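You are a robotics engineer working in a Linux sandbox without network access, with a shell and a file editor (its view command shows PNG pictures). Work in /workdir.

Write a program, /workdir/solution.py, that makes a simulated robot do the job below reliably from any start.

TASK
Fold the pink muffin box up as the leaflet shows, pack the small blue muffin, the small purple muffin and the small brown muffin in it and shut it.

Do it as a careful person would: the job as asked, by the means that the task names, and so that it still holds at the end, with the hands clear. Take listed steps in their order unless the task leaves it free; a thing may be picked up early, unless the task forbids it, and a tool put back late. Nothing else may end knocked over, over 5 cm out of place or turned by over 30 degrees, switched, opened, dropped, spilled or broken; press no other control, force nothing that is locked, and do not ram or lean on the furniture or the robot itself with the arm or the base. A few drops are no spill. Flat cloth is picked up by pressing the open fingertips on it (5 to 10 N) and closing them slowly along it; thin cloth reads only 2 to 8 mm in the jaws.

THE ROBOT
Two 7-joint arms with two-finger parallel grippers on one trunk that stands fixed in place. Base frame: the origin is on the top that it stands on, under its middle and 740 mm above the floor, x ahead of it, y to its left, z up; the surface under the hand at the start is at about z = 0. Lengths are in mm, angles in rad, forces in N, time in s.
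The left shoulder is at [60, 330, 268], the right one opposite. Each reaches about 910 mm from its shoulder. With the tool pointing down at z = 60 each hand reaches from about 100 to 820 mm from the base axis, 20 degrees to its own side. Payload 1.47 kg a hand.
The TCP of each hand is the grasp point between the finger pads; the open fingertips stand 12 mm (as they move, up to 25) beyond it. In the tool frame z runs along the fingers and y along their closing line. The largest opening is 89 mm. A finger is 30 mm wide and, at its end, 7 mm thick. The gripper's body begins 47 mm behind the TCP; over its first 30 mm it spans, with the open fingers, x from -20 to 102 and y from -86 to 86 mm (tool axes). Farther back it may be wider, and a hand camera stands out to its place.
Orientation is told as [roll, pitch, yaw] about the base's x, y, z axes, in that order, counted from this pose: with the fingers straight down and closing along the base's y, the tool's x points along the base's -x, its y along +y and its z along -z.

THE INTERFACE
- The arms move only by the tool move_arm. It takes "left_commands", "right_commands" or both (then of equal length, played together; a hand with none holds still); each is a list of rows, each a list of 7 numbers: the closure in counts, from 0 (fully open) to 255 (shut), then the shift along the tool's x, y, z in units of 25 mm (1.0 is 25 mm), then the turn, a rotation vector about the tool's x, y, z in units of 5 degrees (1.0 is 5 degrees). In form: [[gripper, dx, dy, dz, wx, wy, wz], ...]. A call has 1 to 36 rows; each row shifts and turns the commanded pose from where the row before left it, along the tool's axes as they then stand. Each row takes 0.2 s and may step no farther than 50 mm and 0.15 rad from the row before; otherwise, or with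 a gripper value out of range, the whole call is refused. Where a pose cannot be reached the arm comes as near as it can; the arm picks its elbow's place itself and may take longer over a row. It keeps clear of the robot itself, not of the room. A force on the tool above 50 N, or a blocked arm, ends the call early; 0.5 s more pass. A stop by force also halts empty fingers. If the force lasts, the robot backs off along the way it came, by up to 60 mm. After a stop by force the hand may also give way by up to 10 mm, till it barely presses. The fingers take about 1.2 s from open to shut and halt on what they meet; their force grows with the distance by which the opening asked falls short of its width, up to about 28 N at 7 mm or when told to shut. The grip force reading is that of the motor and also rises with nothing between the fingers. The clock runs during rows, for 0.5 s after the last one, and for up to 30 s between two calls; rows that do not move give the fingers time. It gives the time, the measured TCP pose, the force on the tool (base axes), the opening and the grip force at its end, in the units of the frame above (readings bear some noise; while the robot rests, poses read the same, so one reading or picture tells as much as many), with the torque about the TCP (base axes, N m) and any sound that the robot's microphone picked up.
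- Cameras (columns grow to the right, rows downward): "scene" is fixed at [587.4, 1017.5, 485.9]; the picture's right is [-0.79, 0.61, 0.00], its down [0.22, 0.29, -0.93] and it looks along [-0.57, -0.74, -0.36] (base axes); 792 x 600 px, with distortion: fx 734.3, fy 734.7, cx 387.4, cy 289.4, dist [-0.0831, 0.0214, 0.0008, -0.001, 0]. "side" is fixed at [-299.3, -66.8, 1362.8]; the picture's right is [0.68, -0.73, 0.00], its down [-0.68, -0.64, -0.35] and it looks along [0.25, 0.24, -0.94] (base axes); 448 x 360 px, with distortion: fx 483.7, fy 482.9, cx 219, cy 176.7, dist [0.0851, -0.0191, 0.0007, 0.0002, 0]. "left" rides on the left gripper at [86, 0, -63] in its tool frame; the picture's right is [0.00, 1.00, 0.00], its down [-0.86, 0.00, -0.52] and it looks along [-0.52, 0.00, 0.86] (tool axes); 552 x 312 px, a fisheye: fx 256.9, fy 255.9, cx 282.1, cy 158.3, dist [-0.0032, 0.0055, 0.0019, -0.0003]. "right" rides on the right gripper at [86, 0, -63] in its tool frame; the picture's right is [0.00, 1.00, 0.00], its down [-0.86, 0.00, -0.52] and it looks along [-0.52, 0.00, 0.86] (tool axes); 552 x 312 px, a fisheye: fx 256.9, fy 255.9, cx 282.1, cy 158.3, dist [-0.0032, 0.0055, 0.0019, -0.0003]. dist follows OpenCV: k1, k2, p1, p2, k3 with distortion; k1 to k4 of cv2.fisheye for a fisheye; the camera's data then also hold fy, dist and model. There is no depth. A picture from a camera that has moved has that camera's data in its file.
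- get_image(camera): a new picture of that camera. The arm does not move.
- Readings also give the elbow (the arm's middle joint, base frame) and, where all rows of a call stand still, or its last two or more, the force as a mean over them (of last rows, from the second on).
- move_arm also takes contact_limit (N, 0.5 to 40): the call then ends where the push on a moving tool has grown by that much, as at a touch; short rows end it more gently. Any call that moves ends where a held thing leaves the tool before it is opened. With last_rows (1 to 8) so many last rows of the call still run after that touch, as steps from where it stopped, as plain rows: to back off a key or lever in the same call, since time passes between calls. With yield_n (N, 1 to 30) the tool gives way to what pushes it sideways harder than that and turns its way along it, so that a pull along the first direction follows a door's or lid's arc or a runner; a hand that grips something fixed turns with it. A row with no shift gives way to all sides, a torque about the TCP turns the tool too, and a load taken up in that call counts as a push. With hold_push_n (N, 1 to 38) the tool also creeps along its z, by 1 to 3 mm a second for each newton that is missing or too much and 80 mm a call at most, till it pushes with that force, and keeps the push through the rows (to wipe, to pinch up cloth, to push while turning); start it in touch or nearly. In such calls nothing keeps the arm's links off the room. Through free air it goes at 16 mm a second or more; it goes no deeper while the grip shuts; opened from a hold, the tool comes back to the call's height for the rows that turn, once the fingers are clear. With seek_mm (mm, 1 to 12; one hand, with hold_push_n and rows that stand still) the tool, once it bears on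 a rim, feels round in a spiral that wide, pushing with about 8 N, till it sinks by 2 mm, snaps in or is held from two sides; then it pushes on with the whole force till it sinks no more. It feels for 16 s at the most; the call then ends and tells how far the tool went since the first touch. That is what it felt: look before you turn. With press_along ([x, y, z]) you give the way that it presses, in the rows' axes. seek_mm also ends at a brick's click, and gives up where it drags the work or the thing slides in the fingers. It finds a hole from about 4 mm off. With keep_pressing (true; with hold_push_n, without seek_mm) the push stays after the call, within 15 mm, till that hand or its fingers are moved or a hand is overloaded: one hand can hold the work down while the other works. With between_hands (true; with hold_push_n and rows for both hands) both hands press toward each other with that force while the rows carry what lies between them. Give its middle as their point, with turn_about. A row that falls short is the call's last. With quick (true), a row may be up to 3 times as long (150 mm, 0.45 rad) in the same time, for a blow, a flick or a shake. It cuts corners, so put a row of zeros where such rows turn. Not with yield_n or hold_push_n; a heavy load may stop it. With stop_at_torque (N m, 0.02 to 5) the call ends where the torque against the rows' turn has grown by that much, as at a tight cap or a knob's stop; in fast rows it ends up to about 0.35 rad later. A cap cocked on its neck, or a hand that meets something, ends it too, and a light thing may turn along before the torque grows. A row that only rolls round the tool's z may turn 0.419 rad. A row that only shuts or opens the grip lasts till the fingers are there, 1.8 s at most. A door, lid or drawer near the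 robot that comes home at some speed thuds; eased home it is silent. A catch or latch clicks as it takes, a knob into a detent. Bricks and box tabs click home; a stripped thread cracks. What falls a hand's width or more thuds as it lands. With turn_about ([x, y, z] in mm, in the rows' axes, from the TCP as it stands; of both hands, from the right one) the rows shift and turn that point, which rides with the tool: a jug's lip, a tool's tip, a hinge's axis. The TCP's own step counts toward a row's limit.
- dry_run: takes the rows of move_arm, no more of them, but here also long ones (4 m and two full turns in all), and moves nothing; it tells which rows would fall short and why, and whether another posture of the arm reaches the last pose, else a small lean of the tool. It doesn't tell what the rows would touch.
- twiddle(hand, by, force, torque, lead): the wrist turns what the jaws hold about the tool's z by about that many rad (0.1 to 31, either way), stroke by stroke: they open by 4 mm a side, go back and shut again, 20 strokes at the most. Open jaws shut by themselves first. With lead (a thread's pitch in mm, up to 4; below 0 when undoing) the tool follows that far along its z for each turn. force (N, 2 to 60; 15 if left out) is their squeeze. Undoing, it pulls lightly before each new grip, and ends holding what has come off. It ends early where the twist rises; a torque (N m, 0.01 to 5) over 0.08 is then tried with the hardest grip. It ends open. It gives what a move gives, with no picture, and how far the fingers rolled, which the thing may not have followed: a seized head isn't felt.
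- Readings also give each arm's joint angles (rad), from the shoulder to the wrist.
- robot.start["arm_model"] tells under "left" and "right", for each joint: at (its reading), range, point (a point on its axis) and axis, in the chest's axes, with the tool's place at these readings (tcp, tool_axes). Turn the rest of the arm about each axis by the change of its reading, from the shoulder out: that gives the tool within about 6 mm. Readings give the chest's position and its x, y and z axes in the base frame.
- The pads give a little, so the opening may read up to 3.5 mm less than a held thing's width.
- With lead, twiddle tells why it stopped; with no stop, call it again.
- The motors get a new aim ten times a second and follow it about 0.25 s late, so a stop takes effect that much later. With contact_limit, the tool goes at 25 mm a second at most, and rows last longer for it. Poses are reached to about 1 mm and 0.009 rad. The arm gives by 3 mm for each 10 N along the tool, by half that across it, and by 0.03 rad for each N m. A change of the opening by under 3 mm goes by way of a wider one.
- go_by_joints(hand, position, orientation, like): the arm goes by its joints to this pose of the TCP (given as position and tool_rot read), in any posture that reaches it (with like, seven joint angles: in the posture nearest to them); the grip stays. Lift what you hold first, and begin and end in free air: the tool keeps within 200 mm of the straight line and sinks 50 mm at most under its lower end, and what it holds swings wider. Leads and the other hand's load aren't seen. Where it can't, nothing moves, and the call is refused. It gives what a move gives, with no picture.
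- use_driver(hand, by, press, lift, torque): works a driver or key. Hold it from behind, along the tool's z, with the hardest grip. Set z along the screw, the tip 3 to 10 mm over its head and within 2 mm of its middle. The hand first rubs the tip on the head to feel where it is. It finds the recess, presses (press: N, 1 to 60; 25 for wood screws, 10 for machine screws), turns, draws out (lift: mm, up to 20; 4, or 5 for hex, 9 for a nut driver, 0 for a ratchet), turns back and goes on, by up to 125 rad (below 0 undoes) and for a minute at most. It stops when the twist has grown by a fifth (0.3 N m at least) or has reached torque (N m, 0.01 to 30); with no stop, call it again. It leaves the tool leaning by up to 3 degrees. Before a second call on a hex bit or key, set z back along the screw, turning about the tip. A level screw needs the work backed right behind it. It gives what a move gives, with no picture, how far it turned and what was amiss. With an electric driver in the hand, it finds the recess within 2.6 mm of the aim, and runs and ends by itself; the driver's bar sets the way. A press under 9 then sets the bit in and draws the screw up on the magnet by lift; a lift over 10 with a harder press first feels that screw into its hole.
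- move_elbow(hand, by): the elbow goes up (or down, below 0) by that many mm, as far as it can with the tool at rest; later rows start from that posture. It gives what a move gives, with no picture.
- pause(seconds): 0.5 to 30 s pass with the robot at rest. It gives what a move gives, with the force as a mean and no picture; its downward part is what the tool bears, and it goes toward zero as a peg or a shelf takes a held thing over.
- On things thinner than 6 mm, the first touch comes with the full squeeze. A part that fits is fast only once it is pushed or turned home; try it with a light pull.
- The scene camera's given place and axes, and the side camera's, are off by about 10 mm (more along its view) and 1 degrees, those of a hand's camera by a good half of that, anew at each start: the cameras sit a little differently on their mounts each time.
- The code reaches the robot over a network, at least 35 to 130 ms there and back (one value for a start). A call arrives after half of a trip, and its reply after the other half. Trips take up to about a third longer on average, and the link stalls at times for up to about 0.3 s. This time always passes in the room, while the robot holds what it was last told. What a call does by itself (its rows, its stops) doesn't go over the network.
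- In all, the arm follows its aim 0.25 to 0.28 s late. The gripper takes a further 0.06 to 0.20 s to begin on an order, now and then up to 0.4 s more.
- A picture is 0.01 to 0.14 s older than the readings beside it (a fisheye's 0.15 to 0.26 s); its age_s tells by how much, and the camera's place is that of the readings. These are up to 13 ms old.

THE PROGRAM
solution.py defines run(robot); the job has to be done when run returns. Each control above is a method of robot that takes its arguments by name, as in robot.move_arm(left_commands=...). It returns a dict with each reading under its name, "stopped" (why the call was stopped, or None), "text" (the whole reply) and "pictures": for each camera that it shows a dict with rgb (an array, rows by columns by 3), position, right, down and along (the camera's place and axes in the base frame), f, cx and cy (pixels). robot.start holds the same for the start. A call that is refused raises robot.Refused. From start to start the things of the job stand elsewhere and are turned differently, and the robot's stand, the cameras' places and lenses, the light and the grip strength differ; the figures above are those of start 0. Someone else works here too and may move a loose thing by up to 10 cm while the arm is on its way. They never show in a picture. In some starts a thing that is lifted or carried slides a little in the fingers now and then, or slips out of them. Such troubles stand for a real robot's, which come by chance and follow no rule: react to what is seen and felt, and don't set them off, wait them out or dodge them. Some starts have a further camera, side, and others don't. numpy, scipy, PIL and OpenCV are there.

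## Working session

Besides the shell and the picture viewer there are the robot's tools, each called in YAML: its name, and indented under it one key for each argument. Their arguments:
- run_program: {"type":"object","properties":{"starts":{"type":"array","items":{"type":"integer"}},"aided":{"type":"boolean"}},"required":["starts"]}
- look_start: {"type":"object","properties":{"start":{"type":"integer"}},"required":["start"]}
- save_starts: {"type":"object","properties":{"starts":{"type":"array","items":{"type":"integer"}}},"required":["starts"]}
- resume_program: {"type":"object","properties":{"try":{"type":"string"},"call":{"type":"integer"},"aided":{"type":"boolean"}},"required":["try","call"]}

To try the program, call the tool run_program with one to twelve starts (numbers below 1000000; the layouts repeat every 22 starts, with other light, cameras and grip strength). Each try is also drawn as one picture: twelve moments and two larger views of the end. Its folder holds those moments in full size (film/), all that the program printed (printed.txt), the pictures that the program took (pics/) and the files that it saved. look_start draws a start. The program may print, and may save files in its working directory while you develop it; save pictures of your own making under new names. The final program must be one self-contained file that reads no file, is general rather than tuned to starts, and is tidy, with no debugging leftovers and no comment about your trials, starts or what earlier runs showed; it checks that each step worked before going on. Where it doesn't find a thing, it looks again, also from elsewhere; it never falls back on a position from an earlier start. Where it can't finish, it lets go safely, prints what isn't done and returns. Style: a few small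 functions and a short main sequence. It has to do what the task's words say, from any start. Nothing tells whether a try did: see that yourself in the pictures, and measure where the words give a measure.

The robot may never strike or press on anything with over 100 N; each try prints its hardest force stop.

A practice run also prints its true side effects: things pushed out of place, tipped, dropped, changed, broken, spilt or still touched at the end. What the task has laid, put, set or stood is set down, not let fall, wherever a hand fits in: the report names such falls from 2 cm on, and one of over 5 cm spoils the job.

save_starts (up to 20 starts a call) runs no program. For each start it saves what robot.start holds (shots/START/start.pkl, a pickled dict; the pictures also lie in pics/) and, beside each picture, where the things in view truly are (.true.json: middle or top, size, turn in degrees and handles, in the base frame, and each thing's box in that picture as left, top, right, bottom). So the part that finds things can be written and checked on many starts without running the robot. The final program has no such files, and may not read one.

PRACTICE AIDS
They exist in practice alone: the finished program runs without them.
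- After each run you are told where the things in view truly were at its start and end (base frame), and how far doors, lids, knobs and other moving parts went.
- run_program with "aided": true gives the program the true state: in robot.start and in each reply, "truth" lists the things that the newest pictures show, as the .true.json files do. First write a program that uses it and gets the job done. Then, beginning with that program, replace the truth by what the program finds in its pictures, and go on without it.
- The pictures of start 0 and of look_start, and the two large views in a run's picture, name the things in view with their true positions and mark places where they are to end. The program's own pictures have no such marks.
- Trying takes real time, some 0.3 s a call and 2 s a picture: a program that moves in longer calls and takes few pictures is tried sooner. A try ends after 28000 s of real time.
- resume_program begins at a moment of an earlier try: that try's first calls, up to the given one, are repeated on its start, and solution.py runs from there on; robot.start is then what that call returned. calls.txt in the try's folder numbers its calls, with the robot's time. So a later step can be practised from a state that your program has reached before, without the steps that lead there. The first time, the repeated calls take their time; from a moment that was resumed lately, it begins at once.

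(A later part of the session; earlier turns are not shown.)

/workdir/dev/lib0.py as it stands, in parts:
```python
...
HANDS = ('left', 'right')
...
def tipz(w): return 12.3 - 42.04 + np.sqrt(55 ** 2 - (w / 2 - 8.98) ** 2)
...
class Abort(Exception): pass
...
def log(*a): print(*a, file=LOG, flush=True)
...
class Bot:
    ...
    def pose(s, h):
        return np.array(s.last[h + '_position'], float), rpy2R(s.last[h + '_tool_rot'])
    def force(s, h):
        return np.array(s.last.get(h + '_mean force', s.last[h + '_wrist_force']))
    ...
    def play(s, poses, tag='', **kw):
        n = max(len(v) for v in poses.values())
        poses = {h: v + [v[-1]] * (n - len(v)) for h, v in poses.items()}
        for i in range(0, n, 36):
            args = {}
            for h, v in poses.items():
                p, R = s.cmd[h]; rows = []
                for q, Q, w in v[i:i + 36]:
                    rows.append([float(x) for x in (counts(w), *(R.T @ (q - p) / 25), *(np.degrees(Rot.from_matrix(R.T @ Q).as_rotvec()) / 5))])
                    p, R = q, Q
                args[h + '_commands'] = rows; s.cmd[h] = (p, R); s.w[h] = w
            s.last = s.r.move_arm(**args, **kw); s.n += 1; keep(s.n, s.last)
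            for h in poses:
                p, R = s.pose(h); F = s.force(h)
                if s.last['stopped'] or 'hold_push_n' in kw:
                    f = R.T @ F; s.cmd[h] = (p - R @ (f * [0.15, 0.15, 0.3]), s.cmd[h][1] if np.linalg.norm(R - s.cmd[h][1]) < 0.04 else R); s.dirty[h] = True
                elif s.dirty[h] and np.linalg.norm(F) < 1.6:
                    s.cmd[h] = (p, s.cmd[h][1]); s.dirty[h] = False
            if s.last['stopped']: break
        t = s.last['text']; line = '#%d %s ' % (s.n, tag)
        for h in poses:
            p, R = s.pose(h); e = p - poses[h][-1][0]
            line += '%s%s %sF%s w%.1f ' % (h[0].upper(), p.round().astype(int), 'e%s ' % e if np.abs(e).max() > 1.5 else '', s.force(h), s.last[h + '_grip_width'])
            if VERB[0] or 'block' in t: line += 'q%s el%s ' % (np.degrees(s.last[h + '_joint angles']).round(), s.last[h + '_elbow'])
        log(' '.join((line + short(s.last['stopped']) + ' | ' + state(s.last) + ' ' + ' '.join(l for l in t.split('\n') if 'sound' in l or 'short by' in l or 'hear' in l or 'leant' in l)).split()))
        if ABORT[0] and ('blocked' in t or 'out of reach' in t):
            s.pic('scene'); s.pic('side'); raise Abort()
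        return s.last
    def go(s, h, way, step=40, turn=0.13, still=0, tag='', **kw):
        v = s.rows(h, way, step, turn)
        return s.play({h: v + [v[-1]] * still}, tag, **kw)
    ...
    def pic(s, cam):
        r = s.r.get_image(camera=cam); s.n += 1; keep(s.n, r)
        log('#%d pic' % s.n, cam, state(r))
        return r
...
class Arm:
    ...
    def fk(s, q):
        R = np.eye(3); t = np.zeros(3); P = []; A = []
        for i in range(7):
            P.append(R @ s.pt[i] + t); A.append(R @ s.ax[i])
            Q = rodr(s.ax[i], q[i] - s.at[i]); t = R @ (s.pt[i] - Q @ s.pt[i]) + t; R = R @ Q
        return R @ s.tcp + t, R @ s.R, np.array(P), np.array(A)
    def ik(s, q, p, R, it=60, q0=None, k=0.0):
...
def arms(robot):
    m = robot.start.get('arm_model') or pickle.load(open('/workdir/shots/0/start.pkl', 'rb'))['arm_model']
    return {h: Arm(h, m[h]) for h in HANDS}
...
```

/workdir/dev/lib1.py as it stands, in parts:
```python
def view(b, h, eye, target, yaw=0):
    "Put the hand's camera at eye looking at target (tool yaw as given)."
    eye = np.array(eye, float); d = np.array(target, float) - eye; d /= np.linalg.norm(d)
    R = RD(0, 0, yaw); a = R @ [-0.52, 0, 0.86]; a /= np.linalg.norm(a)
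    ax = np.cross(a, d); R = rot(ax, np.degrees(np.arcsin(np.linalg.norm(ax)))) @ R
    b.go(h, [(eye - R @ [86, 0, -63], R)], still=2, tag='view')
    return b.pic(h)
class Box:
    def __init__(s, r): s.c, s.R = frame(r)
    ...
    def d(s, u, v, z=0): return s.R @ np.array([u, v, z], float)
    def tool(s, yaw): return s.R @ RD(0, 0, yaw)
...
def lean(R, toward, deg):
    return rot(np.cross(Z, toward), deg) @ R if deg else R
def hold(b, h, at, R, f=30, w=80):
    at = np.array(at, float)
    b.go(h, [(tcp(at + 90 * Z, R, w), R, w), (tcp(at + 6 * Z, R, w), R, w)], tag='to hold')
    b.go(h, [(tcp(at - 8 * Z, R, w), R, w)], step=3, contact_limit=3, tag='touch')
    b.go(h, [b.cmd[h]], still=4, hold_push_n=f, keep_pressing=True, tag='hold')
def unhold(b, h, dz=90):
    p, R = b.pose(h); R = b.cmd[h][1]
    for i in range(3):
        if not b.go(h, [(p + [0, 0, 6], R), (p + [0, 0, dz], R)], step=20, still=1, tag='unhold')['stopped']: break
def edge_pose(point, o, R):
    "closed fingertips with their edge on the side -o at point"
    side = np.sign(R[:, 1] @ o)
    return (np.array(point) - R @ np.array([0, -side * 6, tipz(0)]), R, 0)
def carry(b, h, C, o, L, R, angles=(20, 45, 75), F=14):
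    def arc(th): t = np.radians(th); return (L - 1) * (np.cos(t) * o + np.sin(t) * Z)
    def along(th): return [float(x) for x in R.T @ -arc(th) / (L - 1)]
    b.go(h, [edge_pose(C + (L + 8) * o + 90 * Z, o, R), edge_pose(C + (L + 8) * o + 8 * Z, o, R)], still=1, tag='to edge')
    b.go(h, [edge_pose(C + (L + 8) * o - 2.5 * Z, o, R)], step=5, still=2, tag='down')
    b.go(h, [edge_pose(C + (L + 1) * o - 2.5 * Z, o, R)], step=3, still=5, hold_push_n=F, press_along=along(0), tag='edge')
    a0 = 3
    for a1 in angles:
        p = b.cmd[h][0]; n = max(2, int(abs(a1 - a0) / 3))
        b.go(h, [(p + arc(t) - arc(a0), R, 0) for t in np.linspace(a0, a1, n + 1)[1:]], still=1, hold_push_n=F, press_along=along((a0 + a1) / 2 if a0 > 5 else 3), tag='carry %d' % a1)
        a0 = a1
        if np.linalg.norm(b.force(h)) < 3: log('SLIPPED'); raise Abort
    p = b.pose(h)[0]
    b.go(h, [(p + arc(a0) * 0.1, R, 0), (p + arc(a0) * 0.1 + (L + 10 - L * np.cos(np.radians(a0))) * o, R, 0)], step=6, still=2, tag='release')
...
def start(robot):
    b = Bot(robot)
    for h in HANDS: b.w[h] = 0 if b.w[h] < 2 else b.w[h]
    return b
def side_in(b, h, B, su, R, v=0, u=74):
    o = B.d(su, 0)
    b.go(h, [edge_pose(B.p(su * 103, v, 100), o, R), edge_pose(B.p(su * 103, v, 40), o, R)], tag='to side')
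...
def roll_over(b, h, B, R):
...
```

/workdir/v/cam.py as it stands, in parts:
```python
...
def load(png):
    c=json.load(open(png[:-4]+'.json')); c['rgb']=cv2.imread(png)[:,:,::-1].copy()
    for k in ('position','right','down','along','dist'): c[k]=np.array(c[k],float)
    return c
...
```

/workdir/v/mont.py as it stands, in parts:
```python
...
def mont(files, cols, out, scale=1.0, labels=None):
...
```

```bash
cd /workdir; head -12 runs/017_start0/log.txt | cut -c1-200; python3 - <<'E'
import json,glob,numpy as np
for n in range(20):
    T={}
    for f in glob.glob(f'shots/{n}/pics/000_*.true.json'):
        j=json.load(open(f)); j=j if isinstance(j,list) else j.get('things',j)
        for t in j: T[t['name']]=t
    def s(k):
        t=T.get(k)
        return '%s y%4.0f'%(np.round(t['centre'][:2]).astype(int),t['yaw']) if t else '-'
    pl=[k for k in T if 'box' not in k and 'muffin' not in k]
    lf=[k for k in T if 'leaflet' in k]
    print(n,'side' if glob.glob(f'shots/{n}/pics/000_side.png') else '    ','B',s('pink muffin box'),'L',s(lf[0]) if lf else '-',[(k,s(k)) for k in pl],[ (k.split()[1][:2],list(np.round(T[k]['centre'][:2]).astype(int).tolist())) for k in sorted(T) if 'small' in k])
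E
cat v/cam.py v/mont.py
```

```text
#1 joints left [299.6 329.1 329.6] [ -0. -47.  -0. 138.  -0.  89.  90.] [ -2. -47.   1. 138.   1.  89.  89.] None
#2 R[282 120 39] e[ 1.7 -1.4 -0.7] F[ 0.4 -0.9 -0.3] w79.9 | B(194,155,2 y-4 t0)
#3 R[501 120 40] F[-1.1 0. 0.2] w79.9 | B(194,155,2 y-4 t0)
#4 R[252 156 100] e[ 1.8 0.7 -0.5] F[0. 0.2 0.6] w0.4 | B(194,155,2 y-4 t0)
#5 pic side B(194,155,2 y-4 t0) 
#6 R[195 86 33] F[ 0.7 -0.1 0.8] w0.4 | B(194,155,2 y-4 t0)
#7 touch R[194 86 28] e[0.5 1. 8.1] F[-0.4 -0.4 0.2] w0.4 row 4R: TOUCH | B(194,155,2 y-4 t0)
#8 press R[195 86 27] F[-1.4 -1.5 7.1] w0.4 | B(195,155,2 y-4 t0)
#9 drag R[351 -82 27] e[0. 0. 1.9] F[-3. 2. 7.7] w0.4 | B(312,46,2 y-5 t0)
#10 drag R[ 362 -114 27] e[0.2 0.8 2.2] F[-1.6 3.1 8.1] w0.4 | B(324,18,2 y-5 t0)
#11 drag R[ 359 -114 27] e[ 2.3 -1.5 2.6] F[ 2.9 -0.4 8.2] w0.4 | B(322,19,2 y-6 t0)
#12 lift R[ 358 -112 127] e[-1.6 1.7 -0.4] F[-1. 0.8 -0.9] w0.4 | B(322,18,2 y-6 t0)
0 side B [194 155] y 176 L [417 121] y -92 [('folded blue t-shirt', '[292 871] y -89'), ('long platter', '[123 501] y  69'), ('folded navy t-shirt', '[295 875] y -91')] [('bl', [206, 473]), ('br', [42, 537]), ('pu', [121, 497])]
1 side B [126 154] y 166 L [396 110] y -89 [('folded blue t-shirt', '[292 871] y -89'), ('folded navy t-shirt', '[295 875] y -91'), ('long platter', '[264 517] y-147')] [('bl', [213, 589]), ('br', [309, 441]), ('pu', [268, 519])]
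2 side B [125 153] y 168 L [403 149] y-101 [('folded blue t-shirt', '[292 871] y -89'), ('long platter', '[194 547] y-128'), ('folded navy t-shirt', '[295 875] y -91')] [('bl', [122, 599]), ('br', [260, 489]), ('pu', [196, 550])]
3 side B [  74 -149] y 174 L [ 336 -176] y -89 [('long platter', '[186 189] y -97')] [('bl', [98, 196]), ('br', [273, 174]), ('pu', [187, 193])]
4 side B [162 118] y-168 L [425  66] y -89 [('long platter', '[169 534] y 129'), ('folded blue t-shirt', '[292 871] y -89'), ('folded navy t-shirt', '[295 875] y -91')] [('bl', [234, 593]), ('br', [98, 481]), ('pu', [171, 531])]
5 side B [ 133 -162] y 178 L [ 411 -202] y -91 [('long platter', '[156 136] y -83'), ('folded blue t-shirt', '[292 571] y -89')] [('bl', [69, 122]), ('br', [244, 142]), ('pu', [156, 140])]
6 side B [152 137] y-164 L [423 119] y -77 [('folded blue t-shirt', '[292 871] y -89'), ('long platter', '[190 516] y-107'), ('folded navy t-shirt', '[295 875] y -91')] [('bl', [105, 538]), ('br', [273, 487]), ('pu', [191, 520])]
7 side B [ 161 -194] y 180 L [ 403 -168] y -93 [('long platter', '[287 183] y 115')] [('bl', [365, 224]), ('br', [205, 150]), ('pu', [289, 179])]
8 side B [ 130 -174] y-179 L [ 419 -168] y -85 [('long platter', '[274 206] y -71')] [('bl', [192, 174]), ('br', [359, 231]), ('pu', [273, 210])]
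9 side B [138 141] y 174 L [416 230] y -96 [('long platter', '[139 553] y-101'), ('folded blue t-shirt', '[292 871] y -89'), ('folded navy t-shirt', '[295 875] y -91')] [('bl', [52, 567]), ('br', [224, 533]), ('pu', [139, 557])]
10 side B [123 125] y 180 L [384 133] y -92 [('long platter', '[150 529] y  47'), ('folded blue t-shirt', '[292 871] y -89')] [('bl', [216, 472]), ('br', [88, 593]), ('pu', [147, 526])]
11 side B [169 107] y-174 L [428  69] y -81 [('long platter', '[158 544] y  82'), ('folded blue t-shirt', '[292 871] y -89'), ('folded navy t-shirt', '[295 875] y -91')] [('bl', [245, 535]), ('br', [71, 560]), ('pu', [157, 540])]
12 side B [ 170 -159] y 169 L [ 418 -223] y-100 [('long platter', '[282 156] y 108')] [('bl', [365, 186]), ('br', [197, 133]), ('pu', [284, 152])]
13 side B [144 139] y 172 L [384  42] y -89 [('folded blue t-shirt', '[292 871] y -89'), ('long platter', '[149 516] y -70'), ('folded navy t-shirt', '[295 875] y -91')] [('bl', [68, 481]), ('br', [233, 542]), ('pu', [148, 519])]
14 side B [159 117] y 171 L [430 196] y -90 [('long platter', '[133 553] y -61'), ('folded blue t-shirt', '[292 871] y -89'), ('folded navy t-shirt', '[295 875] y -91')] [('bl', [58, 506]), ('br', [212, 592]), ('pu', [131, 556])]
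15 side B [ 144 -157] y 177 L [ 408 -190] y -91 [('folded blue t-shirt', '[292 621] y -89'), ('folded navy t-shirt', '[295 625] y -91')] [('bl', [239, 170]), ('br', [289, 339]), ('pu', [256, 257])]
16 side B [ 122 -170] y 166 L [ 388 -192] y -85 [('long platter', '[209 219] y   5'), ('folded blue t-shirt', '[292 571] y -89')] [('bl', [221, 132]), ('br', [206, 307]), ('pu', [205, 219])]
17 side B [132 124] y 174 L [386 157] y -89 [('folded blue t-shirt', '[292 871] y -89'), ('long platter', '[171 512] y  94')] [('bl', [258, 522]), ('br', [83, 509]), ('pu', [171, 508])]
18 side B [134 132] y 175 L [385 162] y -89 [('folded blue t-shirt', '[292 871] y -89'), ('long platter', '[192 525] y-103'), ('folded navy t-shirt', '[295 875] y -91')] [('bl', [105, 541]), ('br', [277, 502]), ('pu', [193, 529])]
19 side B [150  98] y 177 L [418 137] y -85 [('long platter', '[183 553] y 126'), ('folded blue t-shirt', '[292 871] y -89'), ('folded navy t-shirt', '[295 875] y -91')] [('bl', [252, 609]), ('br', [110, 505]), ('pu', [185, 550])]
import json, cv2, numpy as np
def load(png):
    c=json.load(open(png[:-4]+'.json')); c['rgb']=cv2.imread(png)[:,:,::-1].copy()
    for k in ('position','right','down','along','dist'): c[k]=np.array(c[k],float)
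    return c
def project(c,P):
    P=np.asarray(P,float)-c['position']
    x,y,z=P@c['right'],P@c['down'],P@c['along']
    d=c['dist']
    if c['model']=='fisheye':
        r=np.hypot(x,y)+1e-9; t=np.arctan2(r,z); td=t*(1+d[0]*t**2+d[1]*t**4+d[2]*t**6+d[3]*t**8)
        u,v=x/r*td,y/r*td
    else:
        z=np.maximum(z,1e-6);a,b=x/z,y/z;r2=np.minimum(a*a+b*b,2);k=1+d[0]*r2+d[1]*r2**2+d[4]*r2**3
        u=a*k+2*d[2]*a*b+d[3]*(r2+2*a*a);v=b*k+d[2]*(r2+2*b*b)+2*d[3]*a*b
    return np.stack([c['f']*u+c['cx'],c['fy']*v+c['cy']],-1)
def plane(c,o,ex,ey,w,h,s):
    X,Y=np.meshgrid(np.arange(int(w*s))/s,np.arange(int(h*s))/s)
    P=np.array(o)+X[...,None]*np.array(ex)+Y[...,None]*np.array(ey)
    uv=project(c,P).astype(np.float32)
    return cv2.remap(c['rgb'],uv[...,0],uv[...,1],cv2.INTER_CUBIC)[:,:,::-1].copy()
import sys, cv2, numpy as np
def mont(files, cols, out, scale=1.0, labels=None):
    ims=[cv2.imread(f) if isinstance(f,str) else f for f in files]
    h=max(i.shape[0] for i in ims); w=max(i.shape[1] for i in ims)
    rows=(len(ims)+cols-1)//cols
    W=int(w*scale);H=int(h*scale)
    o=np.zeros((rows*H,cols*W,3),np.uint8)
    for k,i in enumerate(ims):
        i=cv2.resize(i,(int(i.shape[1]*scale),int(i.shape[0]*scale)),interpolation=cv2.INTER_AREA if scale<1 else cv2.INTER_CUBIC)
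        if labels: cv2.putText(i,str(labels[k]),(4,16),0,0.5,(0,255,255),1)
        o[k//cols*H:k//cols*H+i.shape[0],k%cols*W:k%cols*W+i.shape[1]]=i
    cv2.imwrite(out,o)
```

View /workdir/v/scenes.png

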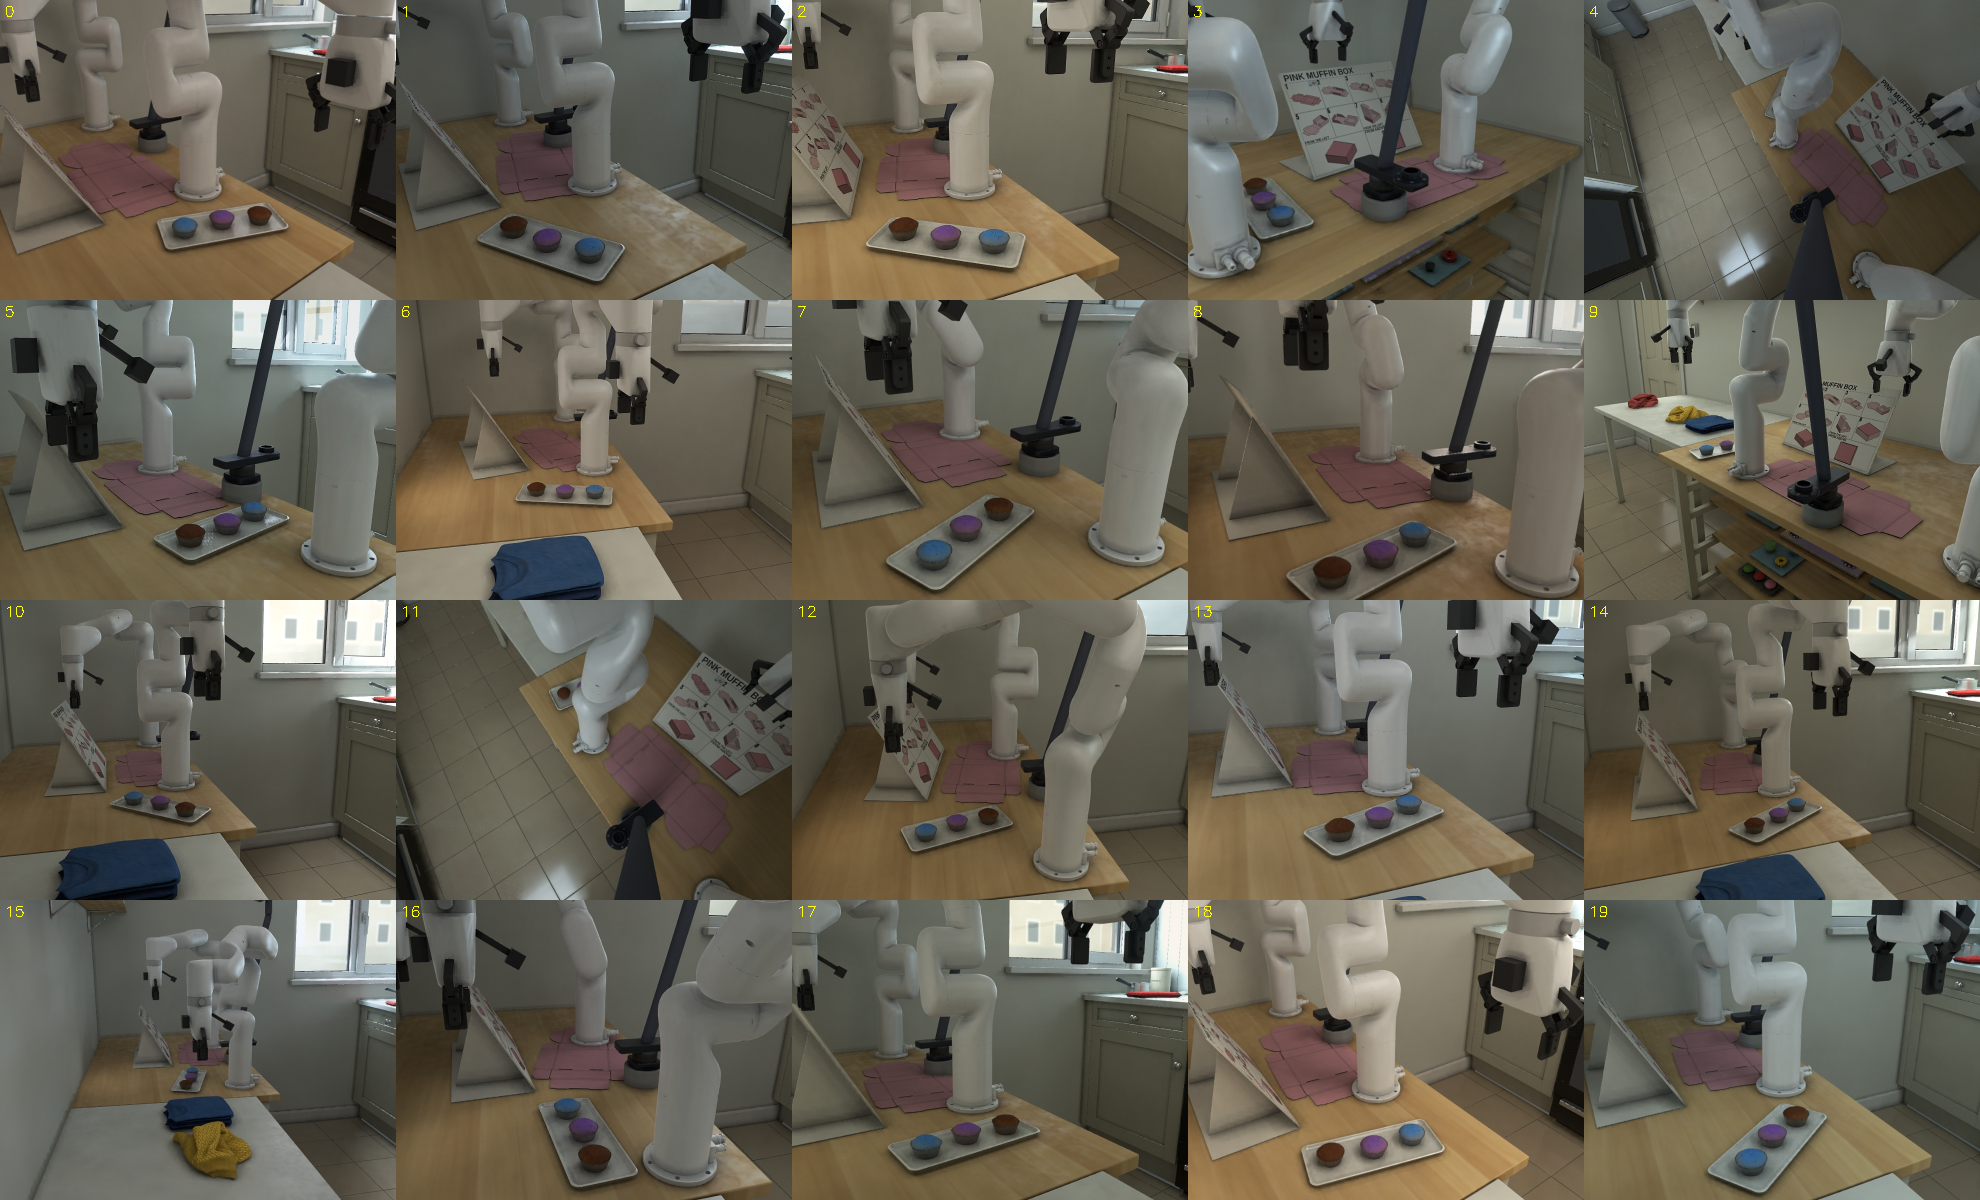

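```bash
cd /workdir; python3 - <<'E'
import pickle,numpy as np
np.set_printoptions(precision=2,suppress=True,linewidth=200)
s=pickle.load(open('shots/0/start.pkl','rb'))
print(s.keys())
for h in ('left','right'):
    m=s['arm_model'][h]
    for k,v in m.items(): print(h,k,np.array(v).tolist())
print({k:(v if k!='rgb' else v.shape) for k,v in s['pictures']['right'].items()})
E
cat runs/024_start0/calls.txt | tail -22 | cut -c1-150
```

```text
dict_keys(['stopped', 'text', 'clock', 'left_position', 'left_tool_rot', 'left_wrist_force', 'left_moment', 'left_grip_width', 'left_grip_force', 'left_joint angles', 'left_elbow', 'right_position', 'right_tool_rot', 'right_wrist_force', 'right_moment', 'right_grip_width', 'right_grip_force', 'right_joint angles', 'right_elbow', 'chest position', 'chest axes', 'pictures', 'arm_model'])
left at [-1.54113, -0.26128, -0.00803, 2.15339, -0.00227, 1.24948, 1.59349]
left range [[-3.05433, 3.05433], [-2.02458, 2.05949], [-3.05433, 3.05433], [-0.05236, 3.15905], [-3.05433, 3.05433], [-1.65806, 3.10669], [-3.05433, 3.05433]]
left point [[60.0, 330.0, 0.0], [60.0, 330.0, 0.0], [57.8, 254.4, 283.1], [58.8, 305.1, 296.7], [66.6, 654.4, 262.0], [66.6, 654.4, 262.0], [68.3, 730.4, 165.0]]
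left axis [[0.0, 0.0, -1.0], [-0.9996, 0.0297, 0.0], [0.0077, 0.2582, -0.9661], [-0.9998, 0.022, -0.0021], [-0.0215, -0.9486, 0.3158], [-0.9997, 0.0227, 0.0], [0.0, -0.0001, 1.0]]
left slides [False, False, False, False, False, False, False]
left tcp [68.3, 730.4, 15.2]
left tool_axes [[-1.0, 0.0001, 0.0], [0.0001, 1.0, 0.0001], [0.0, 0.0001, -1.0]]
right at [0.78802, 0.0946, 0.07767, 1.82806, -0.00785, 1.21929, -2.27381]
right range [[-3.05433, 3.05433], [-2.02458, 2.05949], [-3.05433, 3.05433], [-0.05236, 3.15905], [-3.05433, 3.05433], [-1.65806, 3.10669], [-3.05433, 3.05433]]
right point [[60.0, -330.0, 0.0], [60.0, -330.0, 0.0], [79.5, -310.4, 291.7], [113.4, -270.6, 286.8], [338.9, -5.2, 241.6], [338.9, -5.2, 241.6], [388.0, 52.8, 144.6]]
right axis [[0.0, 0.0, 1.0], [-0.709, 0.7052, 0.0], [0.0666, 0.0669, 0.9955], [-0.7613, 0.6484, 0.0073], [0.6068, 0.7164, -0.3443], [-0.7631, 0.6463, -0.0001], [0.0001, 0.0, -1.0]]
right slides [False, False, False, False, False, False, False]
right tcp [388.1, 52.8, -5.2]
right tool_axes [[-1.0, -0.0004, -0.0001], [-0.0004, 1.0, 0.0], [0.0001, 0.0, -1.0]]
{'position': array([302.1,  54.1, 325.8]), 'right': array([-0.,  1.,  0.]), 'down': array([0.86, 0.  , 0.52]), 'along': array([ 0.52,  0.  , -0.86]), 'f': 256.9, 'cx': 282.1, 'cy': 158.3, 'fy': 255.9, 'dist': array([-0.  ,  0.01,  0.  , -0.  ]), 'model': 'fisheye', 'age_s': 0.232, 'rgb': (312, 552, 3)}
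118 246.1 s move_arm
119 247.6 s move_arm
120 247.7 s get_image
121 247.8 s get_image
122 249.8 s move_arm
123 249.9 s get_image
124 251.7 s move_arm
125 252.7 s move_arm
126 254.2 s move_arm
127 257.9 s move_arm
128 259.6 s move_arm
129 261.2 s move_arm
130 262.2 s move_arm
131 264.0 s move_arm
132 266.2 s move_arm
133 269.2 s move_arm
134 270.1 s move_arm
135 273.3 s move_arm
136 274.9 s move_arm
137 276.5 s move_arm
138 278.7 s move_arm
139 280.5 s move_arm
```

```bash
cd /workdir; cat > dev/clear.py <<'E'
from scipy.spatial.distance import cdist
def _box(x0,x1,y0,y1,z0,z1,s=16):
    g=[np.linspace(a,b,max(2,int(np.ceil((b-a)/s))+1)) for a,b in ((x0,x1),(y0,y1),(z0,z1))]
    P=np.stack(np.meshgrid(*g,indexing='ij'),-1); m=np.zeros(P.shape[:3],bool)
    m[[0,-1]]=True; m[:,[0,-1]]=True; m[:,:,[0,-1]]=True
    return P[m]
_FIX=np.vstack([_box(-26,26,-51,51,-95,-47),_box(-35,35,-46,46,-150,-95),_box(-50,-30,-18,18,-115,-70),_box(73,110,-14,14,-104,-67),_box(35,75,-5,5,-125,-100),_box(-10,10,38,52,-175,-157)])
def cloud(p,R,w,P=None):
    "spheres (x,y,z,r) of a hand and, with the joints' points P, of its arm"
    F=[]
    for s in (1,-1):
        F+=[_box(-15,15,w/2,w/2+7,tipz(w)-12,tipz(w))*[1,s,1],_box(-15,15,w/2,w/2+15,tipz(w)-50,tipz(w)-12)*[1,s,1],_box(-10,10,40,52+34*(w/89)**0.6,-95,-55)*[1,s,1]]
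    H=np.vstack([_FIX]+F); S=[np.c_[H@R.T+p,np.zeros(len(H))]]
    S.append(np.array([[*(p+R[:,2]*z),40] for z in (-165,-190,-215,-245)]))
    if P is not None:
        for a,c,r in ((P[5],p-R[:,2]*247,50),(P[3],P[5],58),(P[1],P[2],62),(P[1]*[1,1,0],P[1],55)):
            S.append(np.array([[*(a+(c-a)*t),r] for t in np.linspace(0,1,8)]))
    return np.vstack(S)
def gap(A,B):
    D=cdist(A[:,:3],B[:,:3])-A[:,3:]-B[:,3]
    i,j=np.unravel_index(D.argmin(),D.shape); return D[i,j],A[i],B[j]
def path_gap(b,poses):
    if not hasattr(b,'arms'): b.arms=arms(b.r)
    q={h:np.array(b.last[h+'_joint angles']) for h in HANDS}; best=(1e9,); n=max(map(len,poses.values())); C={}
    for i in range(n):
        for h in HANDS:
            if h in poses:
                p,R,w=poses[h][i]; q[h]=b.arms[h].ik(q[h],p,R,it=12)
            elif h in C: continue
            else: (p,R),w=b.pose(h),b.w[h]
            C[h]=cloud(p,R,w,b.arms[h].fk(q[h])[2])
        g=gap(C['left'],C['right'])
        if g[0]<best[0]: best=(*g,i)
    return best
E
python3 - <<'E'
s=open('/workdir/dev/lib0.py').read()
s=s.replace("""        for i in range(0, n, 36):
            args = {}""","""        g = path_gap(s, poses)
        if g[0] < 25: log('  GAP %.0f' % g[0], g[1], g[2], 'row', g[3])
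        if g[0] < 2 and ABORT[0]: raise Abort()
        for i in range(0, n, 36):
            args = {}""")
s=s.replace("('blocked' in t or 'out of reach' in t)","('blocked' in t or 'out of reach' in t or 'passed its limit' in t)")
open('/workdir/dev/lib0.py','w').write(s)
s=open('/workdir/dev/lib1.py').read()
s=s.replace("""    return b
def side_in""","""    for h in HANDS:
        p, R = b.cmd[h]; b.cmd[h] = (p - R @ (R.T @ b.force(h) * [0.15, 0.15, 0.3]), R); b.dirty[h] = True
    return b
def side_in""")
open('/workdir/dev/lib1.py','w').write(s)
E
sed -i 's#dev/lib0.py dev/lib1.py#dev/lib0.py dev/clear.py dev/lib1.py#' dev/mk
cat > dev/e20.py <<'E'
def main(robot):
    b = start(robot)
    unhold(b,'right',120)
    B = Box(b.pic('side'))
    R=lean(B.tool(-270),B.d(0,-1),12)
    b.go('right',[(B.p(0,-60,150),B.tool(-225),70),(B.p(0,-60,150),R,70)],still=2)
    hold(b,'right',B.p(0,-28,3),R,30,70)
    o=B.d(0,1); C=B.p(0,81.5,1.5)
    carry(b,'left',C,o,60,B.tool(180),F=14)
    b.pic('scene')
    roll_over(b,'left',B,B.tool(180))
    b.pic('scene'); b.pic('left')
E
dev/mk e20
```

```text
(no output)
```

resume_program:
  try: "023_start0"
  call: 121
  aided: true

```text
start 0: the program ran to its end; ended at 261 s after 9 calls; force stops 1, the hardest at 50 N; side effects: muffin box is still touched; muffin box inner is still touched; picture: runs/025_start0/film.png
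truly, at the start (base frame, mm): pink muffin box middle [194.0, 155.0, 2.0], turned 176.0 degrees; small blue muffin middle [206.0, 473.0, 21.0], turned -111.0 degrees; pink muffin box inside top [194.0, 153.0, 3.0], turned 176.0 degrees; small purple muffin middle [121.0, 497.0, 21.0], turned -41.0 degrees; small brown muffin middle [42.0, 537.0, 21.0], turned 29.0 degrees; box leaflet middle [417.0, 121.0, 133.0], turned -92.0 degrees; pink muffin box left back ear middle [289.0, 41.0, 2.0], turned to 0.0 degrees (shut 90.0, open 0.0); pink muffin box left side middle [296.0, 148.0, 2.0], turned to -0.0 degrees (shut 90.0, open 0.0); pink muffin box left lid wing middle [271.0, -64.0, 2.0], turned to 0.0 degrees (shut 90.0, open 0.0); pink muffin box back wall middle [187.0, 48.0, 2.0], turned to -0.0 degrees (shut 90.0, open 0.0); pink muffin box left front ear middle [303.0, 255.0, 2.0], turned to -0.0 degrees (shut 90.0, open 0.0); pink muffin box lid middle [180.0, -54.0, 2.0], turned to 0.0 degrees (shut 90.0, open 0.0); folded blue t-shirt middle [292.0, 871.0, 31.0], turned -89.0 degrees; long platter middle [123.0, 501.0, 6.0], turned 69.0 degrees; folded navy t-shirt middle [295.0, 875.0, 10.0], turned -91.0 degrees; pink muffin box front wall middle [202.0, 262.0, 2.0], turned to -0.0 degrees (shut 90.0, open 0.0)
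truly, at the end (base frame, mm): pink muffin box middle [335.0, 16.0, 2.0], turned 176.0 degrees; small blue muffin middle [206.0, 473.0, 21.0], turned -111.0 degrees; pink muffin box inside top [335.0, 15.0, 3.0], turned 176.0 degrees; small purple muffin middle [121.0, 497.0, 21.0], turned -41.0 degrees; small brown muffin middle [42.0, 537.0, 21.0], turned 29.0 degrees; pink muffin box inner wall middle [345.0, 160.0, 26.0], turned to 79.6 degrees (shut 90.0, open 0.0); pink muffin box wall top middle [345.0, 152.0, 2.0], turned to -0.8 degrees (shut 90.0, open 0.0); pink muffin box right back ear middle [275.0, -58.0, 34.0], turned to 90.8 degrees (shut 90.0, open 0.0); pink muffin box left back ear middle [387.0, -66.0, 34.0], turned to 89.1 degrees (shut 90.0, open 0.0); pink muffin box back wall middle [328.0, -91.0, 2.0], turned to 0.2 degrees (shut 90.0, open 0.0); pink muffin box front wall middle [343.0, 123.0, 2.0], turned to 0.0 degrees (shut 90.0, open 0.0); pink muffin box right side middle [252.0, 22.0, 26.0], turned to 74.7 degrees (shut 90.0, open 0.0); pink muffin box left side middle [419.0, 11.0, 26.0], turned to 72.8 degrees (shut 90.0, open 0.0); pink muffin box left front ear middle [397.0, 93.0, 35.0], turned to 85.0 degrees (shut 90.0, open 0.0); pink muffin box right front ear middle [286.0, 97.0, 34.0], turned to 91.3 degrees (shut 90.0, open 0.0); pink muffin box lid middle [321.0, -193.0, 2.0], turned to -0.2 degrees (shut 90.0, open 0.0)
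truly, parts that move: pink muffin box left back ear turns from 90 (shut) to 0 (open) degrees: 0 at the start, 0 to 89.2 on the way, 89.1 at the end; pink muffin box left side turns from 90 (shut) to 0 (open) degrees: -0 at the start, -0 to 72.8 on the way, 72.8 at the end; pink muffin box left lid wing turns from 90 (shut) to 0 (open) degrees: 0 at the start, 0 to 0 on the way, 0 at the end; pink muffin box back wall turns from 90 (shut) to 0 (open) degrees: -0 at the start, -0 to 0.3 on the way, 0.2 at the end; pink muffin box left front ear turns from 90 (shut) to 0 (open) degrees: -0 at the start, -0 to 85 on the way, 85 at the end; pink muffin box lid turns from 90 (shut) to 0 (open) degrees: 0 at the start, -0.3 to 0 on the way, -0.2 at the end; pink muffin box front wall turns from 90 (shut) to 0 (open) degrees: -0 at the start, -0 to 0.2 on the way, 0 at the end; pink muffin box right back ear turns from 90 (shut) to 0 (open) degrees: 90.9 at the start, 90.8 to 90.9 on the way, 90.8 at the end
```

```bash
cd /workdir; dev/lg | cut -c1-250
```

```text
runs/025_start0
#1 unhold R[331 -9 133] e[-1.5 -5.2 -2.9] F[0.4 0.5 0.6] w85.0 | B(333,14,2 y-4 t0) IW 79 LBE 89 LFE 85 LS 73 RBE 91 RFE 91 RS 75
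#2 pic side B(333,14,2 y-4 t0) IW 79 LBE 89 LFE 85 LS 73 RBE 91 RFE 91 RS 75
#3 R[329 -46 148] e[-0.1 -0.4 -2.1] F[ 0.2 -0.1 0. ] w70.2 | B(333,14,2 y-4 t0) IW 79 LBE 89 LFE 85 LS 73 RBE 91 RFE 91 RS 75
#4 to hold R[330 -15 26] e[-0.5 2.7 -1. ] F[-0.2 -0.8 0. ] w70.2 | B(333,14,2 y-4 t0) IW 79 LBE 89 LFE 85 LS 73 RBE 91 RFE 91 RS 75
#5 touch R[330 -15 24] e[-0.5 2.8 11.1] F[-0.8 0.5 1. ] w70.2 row 3R: TOUCH | B(333,14,2 y-4 t0) IW 79 LBE 89 LFE 85 LS 73 RBE 91 RFE 91 RS 75
#6 hold R[333 -12 22] e[ 2.6 2.8 -2.6] F[-4.4 -7.9 25.2] w74.9 | B(335,16,1 y-4 t0) IW 79 LBE 89 LFE 85 LS 73 RBE 91 RFE 91 RS 75
#7 to edge L[345 168 74] e[ 1.6 -1.2 39.5] F[-2.1 1. 3.7] w0.3 row 5L: the force on the tool passed its limit at 50 N (the readings are from after the stop) | B(335,16,2 y-4 t0) IW 80 LBE 89 LFE 85 LS 73 RBE 91 RFE 91 RS 75
#8 pic scene B(335,16,2 y-4 t0) IW 80 LBE 89 LFE 85 LS 73 RBE 91 RFE 91 RS 75
#9 pic side B(335,16,2 y-4 t0) IW 80 LBE 89 LFE 85 LS 73 RBE 91 RFE 91 RS 75
ABORTED
```

```bash
cd /workdir; python3 - <<'E'
s=open('/workdir/dev/lib1.py').read()
s=s.replace("def carry(b, h, C, o, L, R, angles=(20, 45, 75), F=14):","def carry(b, h, C, o, L, R, angles=(20, 45, 75), F=14, out=8):")
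s=s.replace("[edge_pose(C + (L + 8) * o + 90 * Z, o, R), edge_pose(C + (L + 8) * o + 8 * Z, o, R)]","[edge_pose(C + (L + out) * o + 90 * Z, o, R), edge_pose(C + (L + out) * o + 8 * Z, o, R), edge_pose(C + (L + 8) * o + 8 * Z, o, R)]")
open('/workdir/dev/lib1.py','w').write(s)
E
sed -i 's/F=14)/F=14,out=32)/' dev/e20.py; dev/mk e20
```

```text
(no output)
```

resume_program:
  try: "023_start0"
  call: 121
  aided: true

```text
start 0: the program ran to its end; ended at 297 s after 26 calls; force stops 0; side effects: muffin box is still touched; muffin box front is still touched; muffin box roll is still touched; muffin box inner is still touched; picture: runs/026_start0/film.png
truly, at the start (base frame, mm): pink muffin box middle [194.0, 155.0, 2.0], turned 176.0 degrees; small blue muffin middle [206.0, 473.0, 21.0], turned -111.0 degrees; pink muffin box inside top [194.0, 153.0, 3.0], turned 176.0 degrees; small purple muffin middle [121.0, 497.0, 21.0], turned -41.0 degrees; small brown muffin middle [42.0, 537.0, 21.0], turned 29.0 degrees; box leaflet middle [417.0, 121.0, 133.0], turned -92.0 degrees; pink muffin box left back ear middle [289.0, 41.0, 2.0], turned to 0.0 degrees (shut 90.0, open 0.0); pink muffin box left side middle [296.0, 148.0, 2.0], turned to -0.0 degrees (shut 90.0, open 0.0); pink muffin box left lid wing middle [271.0, -64.0, 2.0], turned to 0.0 degrees (shut 90.0, open 0.0); pink muffin box back wall middle [187.0, 48.0, 2.0], turned to -0.0 degrees (shut 90.0, open 0.0); pink muffin box left front ear middle [303.0, 255.0, 2.0], turned to -0.0 degrees (shut 90.0, open 0.0); pink muffin box lid middle [180.0, -54.0, 2.0], turned to 0.0 degrees (shut 90.0, open 0.0); folded blue t-shirt middle [292.0, 871.0, 31.0], turned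 -89.0 degrees; long platter middle [123.0, 501.0, 6.0], turned 69.0 degrees; folded navy t-shirt middle [295.0, 875.0, 10.0], turned -91.0 degrees; pink muffin box front wall middle [202.0, 262.0, 2.0], turned to -0.0 degrees (shut 90.0, open 0.0)
truly, at the end (base frame, mm): pink muffin box middle [337.0, 21.0, 1.0], turned 176.0 degrees; small blue muffin middle [206.0, 473.0, 21.0], turned -111.0 degrees; pink muffin box inside top [337.0, 19.0, 3.0], turned 176.0 degrees; small purple muffin middle [121.0, 497.0, 21.0], turned -41.0 degrees; small brown muffin middle [42.0, 537.0, 21.0], turned 29.0 degrees; pink muffin box inner wall middle [341.0, 87.0, 46.0], turned to 128.0 degrees (shut 90.0, open 0.0); pink muffin box wall top middle [343.0, 108.0, 56.0], turned to -0.4 degrees (shut 90.0, open 0.0); pink muffin box front wall middle [343.0, 105.0, 27.0], turned to 84.2 degrees (shut 90.0, open 0.0); pink muffin box left front ear middle [390.0, 96.0, 27.0], turned to 89.2 degrees (shut 90.0, open 0.0); pink muffin box right front ear middle [295.0, 103.0, 27.0], turned to 89.2 degrees (shut 90.0, open 0.0); pink muffin box right back ear middle [284.0, -53.0, 27.0], turned to 90.8 degrees (shut 90.0, open 0.0); pink muffin box left back ear middle [380.0, -61.0, 27.0], turned to 89.1 degrees (shut 90.0, open 0.0); pink muffin box back wall middle [330.0, -86.0, 2.0], turned to 0.3 degrees (shut 90.0, open 0.0); pink muffin box right side middle [260.0, 26.0, 27.0], turned to 89.3 degrees (shut 90.0, open 0.0); pink muffin box left side middle [414.0, 16.0, 27.0], turned to 89.3 degrees (shut 90.0, open 0.0); pink muffin box lid middle [323.0, -188.0, 2.0], turned to -0.3 degrees (shut 90.0, open 0.0)
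truly, parts that move: pink muffin box left back ear turns from 90 (shut) to 0 (open) degrees: 0 at the start, 0 to 89.2 on the way, 89.1 at the end; pink muffin box left side turns from 90 (shut) to 0 (open) degrees: -0 at the start, -0 to 89.3 on the way, 89.3 at the end; pink muffin box left lid wing turns from 90 (shut) to 0 (open) degrees: 0 at the start, 0 to 0 on the way, 0 at the end; pink muffin box back wall turns from 90 (shut) to 0 (open) degrees: -0 at the start, -0 to 0.4 on the way, 0.3 at the end; pink muffin box left front ear turns from 90 (shut) to 0 (open) degrees: -0 at the start, -0 to 108.3 on the way, 89.2 at the end; pink muffin box lid turns from 90 (shut) to 0 (open) degrees: 0 at the start, -0.4 to 0 on the way, -0.3 at the end; pink muffin box front wall turns from 90 (shut) to 0 (open) degrees: -0 at the start, -0.1 to 90.7 on the way, 84.2 at the end; pink muffin box right back ear turns from 90 (shut) to 0 (open) degrees: 90.9 at the start, 90.8 to 90.9 on the way, 90.8 at the end
```

```bash
cd /workdir; dev/lg | cut -c1-250
```

```text
runs/026_start0
#1 unhold R[331 -9 133] e[-1.6 -5.3 -2.9] F[0.4 0.5 0.5] w85.0 | B(333,14,2 y-4 t0) IW 79 LBE 89 LFE 85 LS 73 RBE 91 RFE 91 RS 75
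#2 pic side B(333,14,2 y-4 t0) IW 79 LBE 89 LFE 85 LS 73 RBE 91 RFE 91 RS 75
#3 R[329 -47 148] e[-0. -0.9 -2. ] F[ 0.2 -0.1 0. ] w70.2 | B(333,14,2 y-4 t0) IW 79 LBE 89 LFE 85 LS 73 RBE 91 RFE 91 RS 75
#4 to hold R[330 -15 26] e[-0.3 2.6 -1.1] F[-0.1 -0.8 0.1] w70.2 | B(333,14,2 y-4 t0) IW 79 LBE 89 LFE 85 LS 73 RBE 91 RFE 91 RS 75
#5 touch R[331 -15 24] e[-0.2 2.5 11.2] F[-0.8 0.4 1.1] w70.2 row 2R: TOUCH | B(333,14,2 y-4 t0) IW 79 LBE 89 LFE 85 LS 73 RBE 91 RFE 91 RS 75
#6 hold R[333 -13 22] e[ 2.2 2.1 -1.9] F[-4.6 -8.8 24.5] w73.3 | B(334,16,1 y-4 t0) IW 79 LBE 89 LFE 85 LS 73 RBE 91 RFE 91 RS 75
#7 to edge L[344 170 35] F[-0.9 0.7 -0.9] w0.3 | B(335,16,1 y-4 t0) IW 89 LBE 89 LFE 85 LS 73 RBE 91 RFE 91 RS 75
#8 down L[344 168 24] F[-0.7 1.1 3.6] w0.3 | B(335,16,1 y-4 t0) IW 101 LBE 89 LFE 85 LS 73 RBE 91 RFE 91 RS 75 WT 2
#9 edge L[344 161 24] F[ 1.1 11.7 5.3] w0.3 | B(335,16,1 y-4 t0) IW 144 LBE 89 LFE 85 LS 73 RBE 91 RFE 91 RS 75 WT 5
#10 carry 20 L[344 159 41] e[0.1 2.6 0.8] F[ 3.2 11.9 2.7] w0.3 | B(335,16,1 y-4 t0) FW 16 IW 128 LBE 89 LFE 85 LS 73 RBE 91 RFE 91 RS 75 WT 5
#11 carry 45 L[343 144 65] e[0.5 0.3 3.5] F[-1.2 12.1 8.3] w0.3 | B(335,16,1 y-4 t0) FW 45 IW 101 LBE 89 LFE 85 LS 73 RBE 91 RFE 91 RS 75 WT 5
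#12 carry 75 L[341 112 77] e[ 0.2 -3.3 -0.7] F[-1.4 1.9 8. ] w0.3 | B(335,16,1 y-4 t0) FW 83 IW 91 LBE 89 LFE 108 LS 74 RBE 91 RFE 104 RS 75 WT 2
#13 release L[344 166 83] e[-1.5 -1.9 0.4] F[-0.1 0. 0.1] w0.3 | B(335,17,1 y-4 t0) FW 41 IW 85 LBE 89 LFE 85 LS 74 RBE 91 RFE 92 RS 75
#14 pic scene B(335,17,1 y-4 t0) FW 41 IW 85 LBE 89 LFE 85 LS 74 RBE 91 RFE 92 RS 75
#15 to wall L[341 131 52] e[-0.2 1.2 -2.2] F[ 0.8 -0.6 0. ] w70.5 | B(335,17,1 y-4 t0) FW 41 IW 85 LBE 89 LFE 85 LS 74 RBE 91 RFE 92 RS 75
  GAP 9 [319.2  31.4 101.3   0. ] [318.5  22.8 101.6   0. ] row 11
#16 wall up L[338 74 74] F[-0. 3.3 0.1] w70.8 | B(335,17,1 y-4 t0) FW 91 IW 78 LBE 89 LFE 99 LS 75 RBE 91 RFE 96 RS 76
#17 pic scene B(335,17,1 y-4 t0) FW 91 IW 78 LBE 89 LFE 99 LS 75 RBE 91 RFE 96 RS 76
#18 psi -8 L[339 92 73] e[ 0.4 3.9 -2. ] F[-0.3 7.8 2. ] w52.6 | B(335,17,1 y-4 t0) FW 82 IW 100 LBE 89 LFE 87 LS 76 RBE 91 RFE 92 RS 76 WT -11
  GAP 20 [344.3  31.8 141.2   0. ] [342.3  14.9 130.7   0. ] row 1
#19 psi 15 L[338 85 72] e[ 0.3 -0.4 5.3] F[-6.9 -0.4 15.8] w51.9 | B(335,17,1 y-4 t0) FW 87 IW 98 LBE 89 LFE 95 LS 78 RBE 91 RFE 99 RS 77 WT -6
  GAP 8 [343.5  20.3 123.9   0. ] [342.4  18.2 116.2   0. ] row 2
#20 psi 35 L[339 81 69] e[ 1.5 -2.7 9.7] F[-10.9 1.3 24.7] w50.8 | B(336,18,1 y-4 t0) FW 88 IW 100 LBE 89 LFE 98 LS 80 RBE 91 RFE 101 RS 80 WT -4
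  GAP 4 [343.2  16.9 111.8   0. ] [342.5  17.  115.9   0. ] row 1
#21 psi 50 L[342 84 65] e[ 3.9 0.3 11. ] F[-9.9 12.1 30.2] w49.7 | B(336,18,1 y-4 t0) FW 82 IW 104 LBE 89 LFE 89 LS 81 RBE 91 RFE 93 RS 81
  GAP 4 [343.5  21.4 104.5   0. ] [343.3  18.4 101.7   0. ] row 0
#22 psi 65 L[343 85 62] e[ 5.3 -2.1 13. ] F[-13.2 10.3 35.9] w49.4 | B(337,18,1 y-4 t0) FW 80 IW 107 LBE 89 LFE 88 LS 82 RBE 91 RFE 91 RS 83
  GAP 13 [334.2  31.2 100.9   0. ] [332.   18.3 101.8   0. ] row 0
#23 psi 80 L[344 86 59] e[ 5.9 -6. 13.2] F[-12.6 0.6 33.6] w48.7 | B(338,18,1 y-4 t0) FW 80 IW 109 LBE 89 LFE 88 LS 84 RBE 91 RFE 90 RS 84 WT 2
  GAP 22 [334.8  40.4  98.1   0. ] [332.4  19.1 102.4   0. ] row 0
#24 pinch L[343 88 46] e[ 4.8 -4.7 2.6] F[ 3.8 -8.7 2.4] w43.4 | B(337,21,1 y-4 t0) FW 84 IW 128 LBE 89 LFE 89 LS 89 RBE 91 RFE 89 RS 89
#25 pic scene B(337,21,1 y-4 t0) FW 84 IW 128 LBE 89 LFE 89 LS 89 RBE 91 RFE 89 RS 89
#26 pic left B(337,21,1 y-4 t0) FW 84 IW 128 LBE 89 LFE 89 LS 89 RBE 91 RFE 89 RS 89
```

```bash
cd /workdir; ls runs/026_start0/pics; python3 - <<'E'
import sys,glob,cv2; sys.path.insert(0,'v')
from mont import mont
f=sorted(glob.glob('runs/026_start0/pics/*_scene.png'))
ims=[cv2.imread(x)[200:460,0:300] for x in f]
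mont(ims,3,'v/m.png',2.2)
E
```

```text
155_side.json
155_side.png
157_side.json
157_side.png
171_scene.json
171_scene.png
174_scene.json
174_scene.png
182_scene.json
182_scene.png
183_left.json
183_left.png
```

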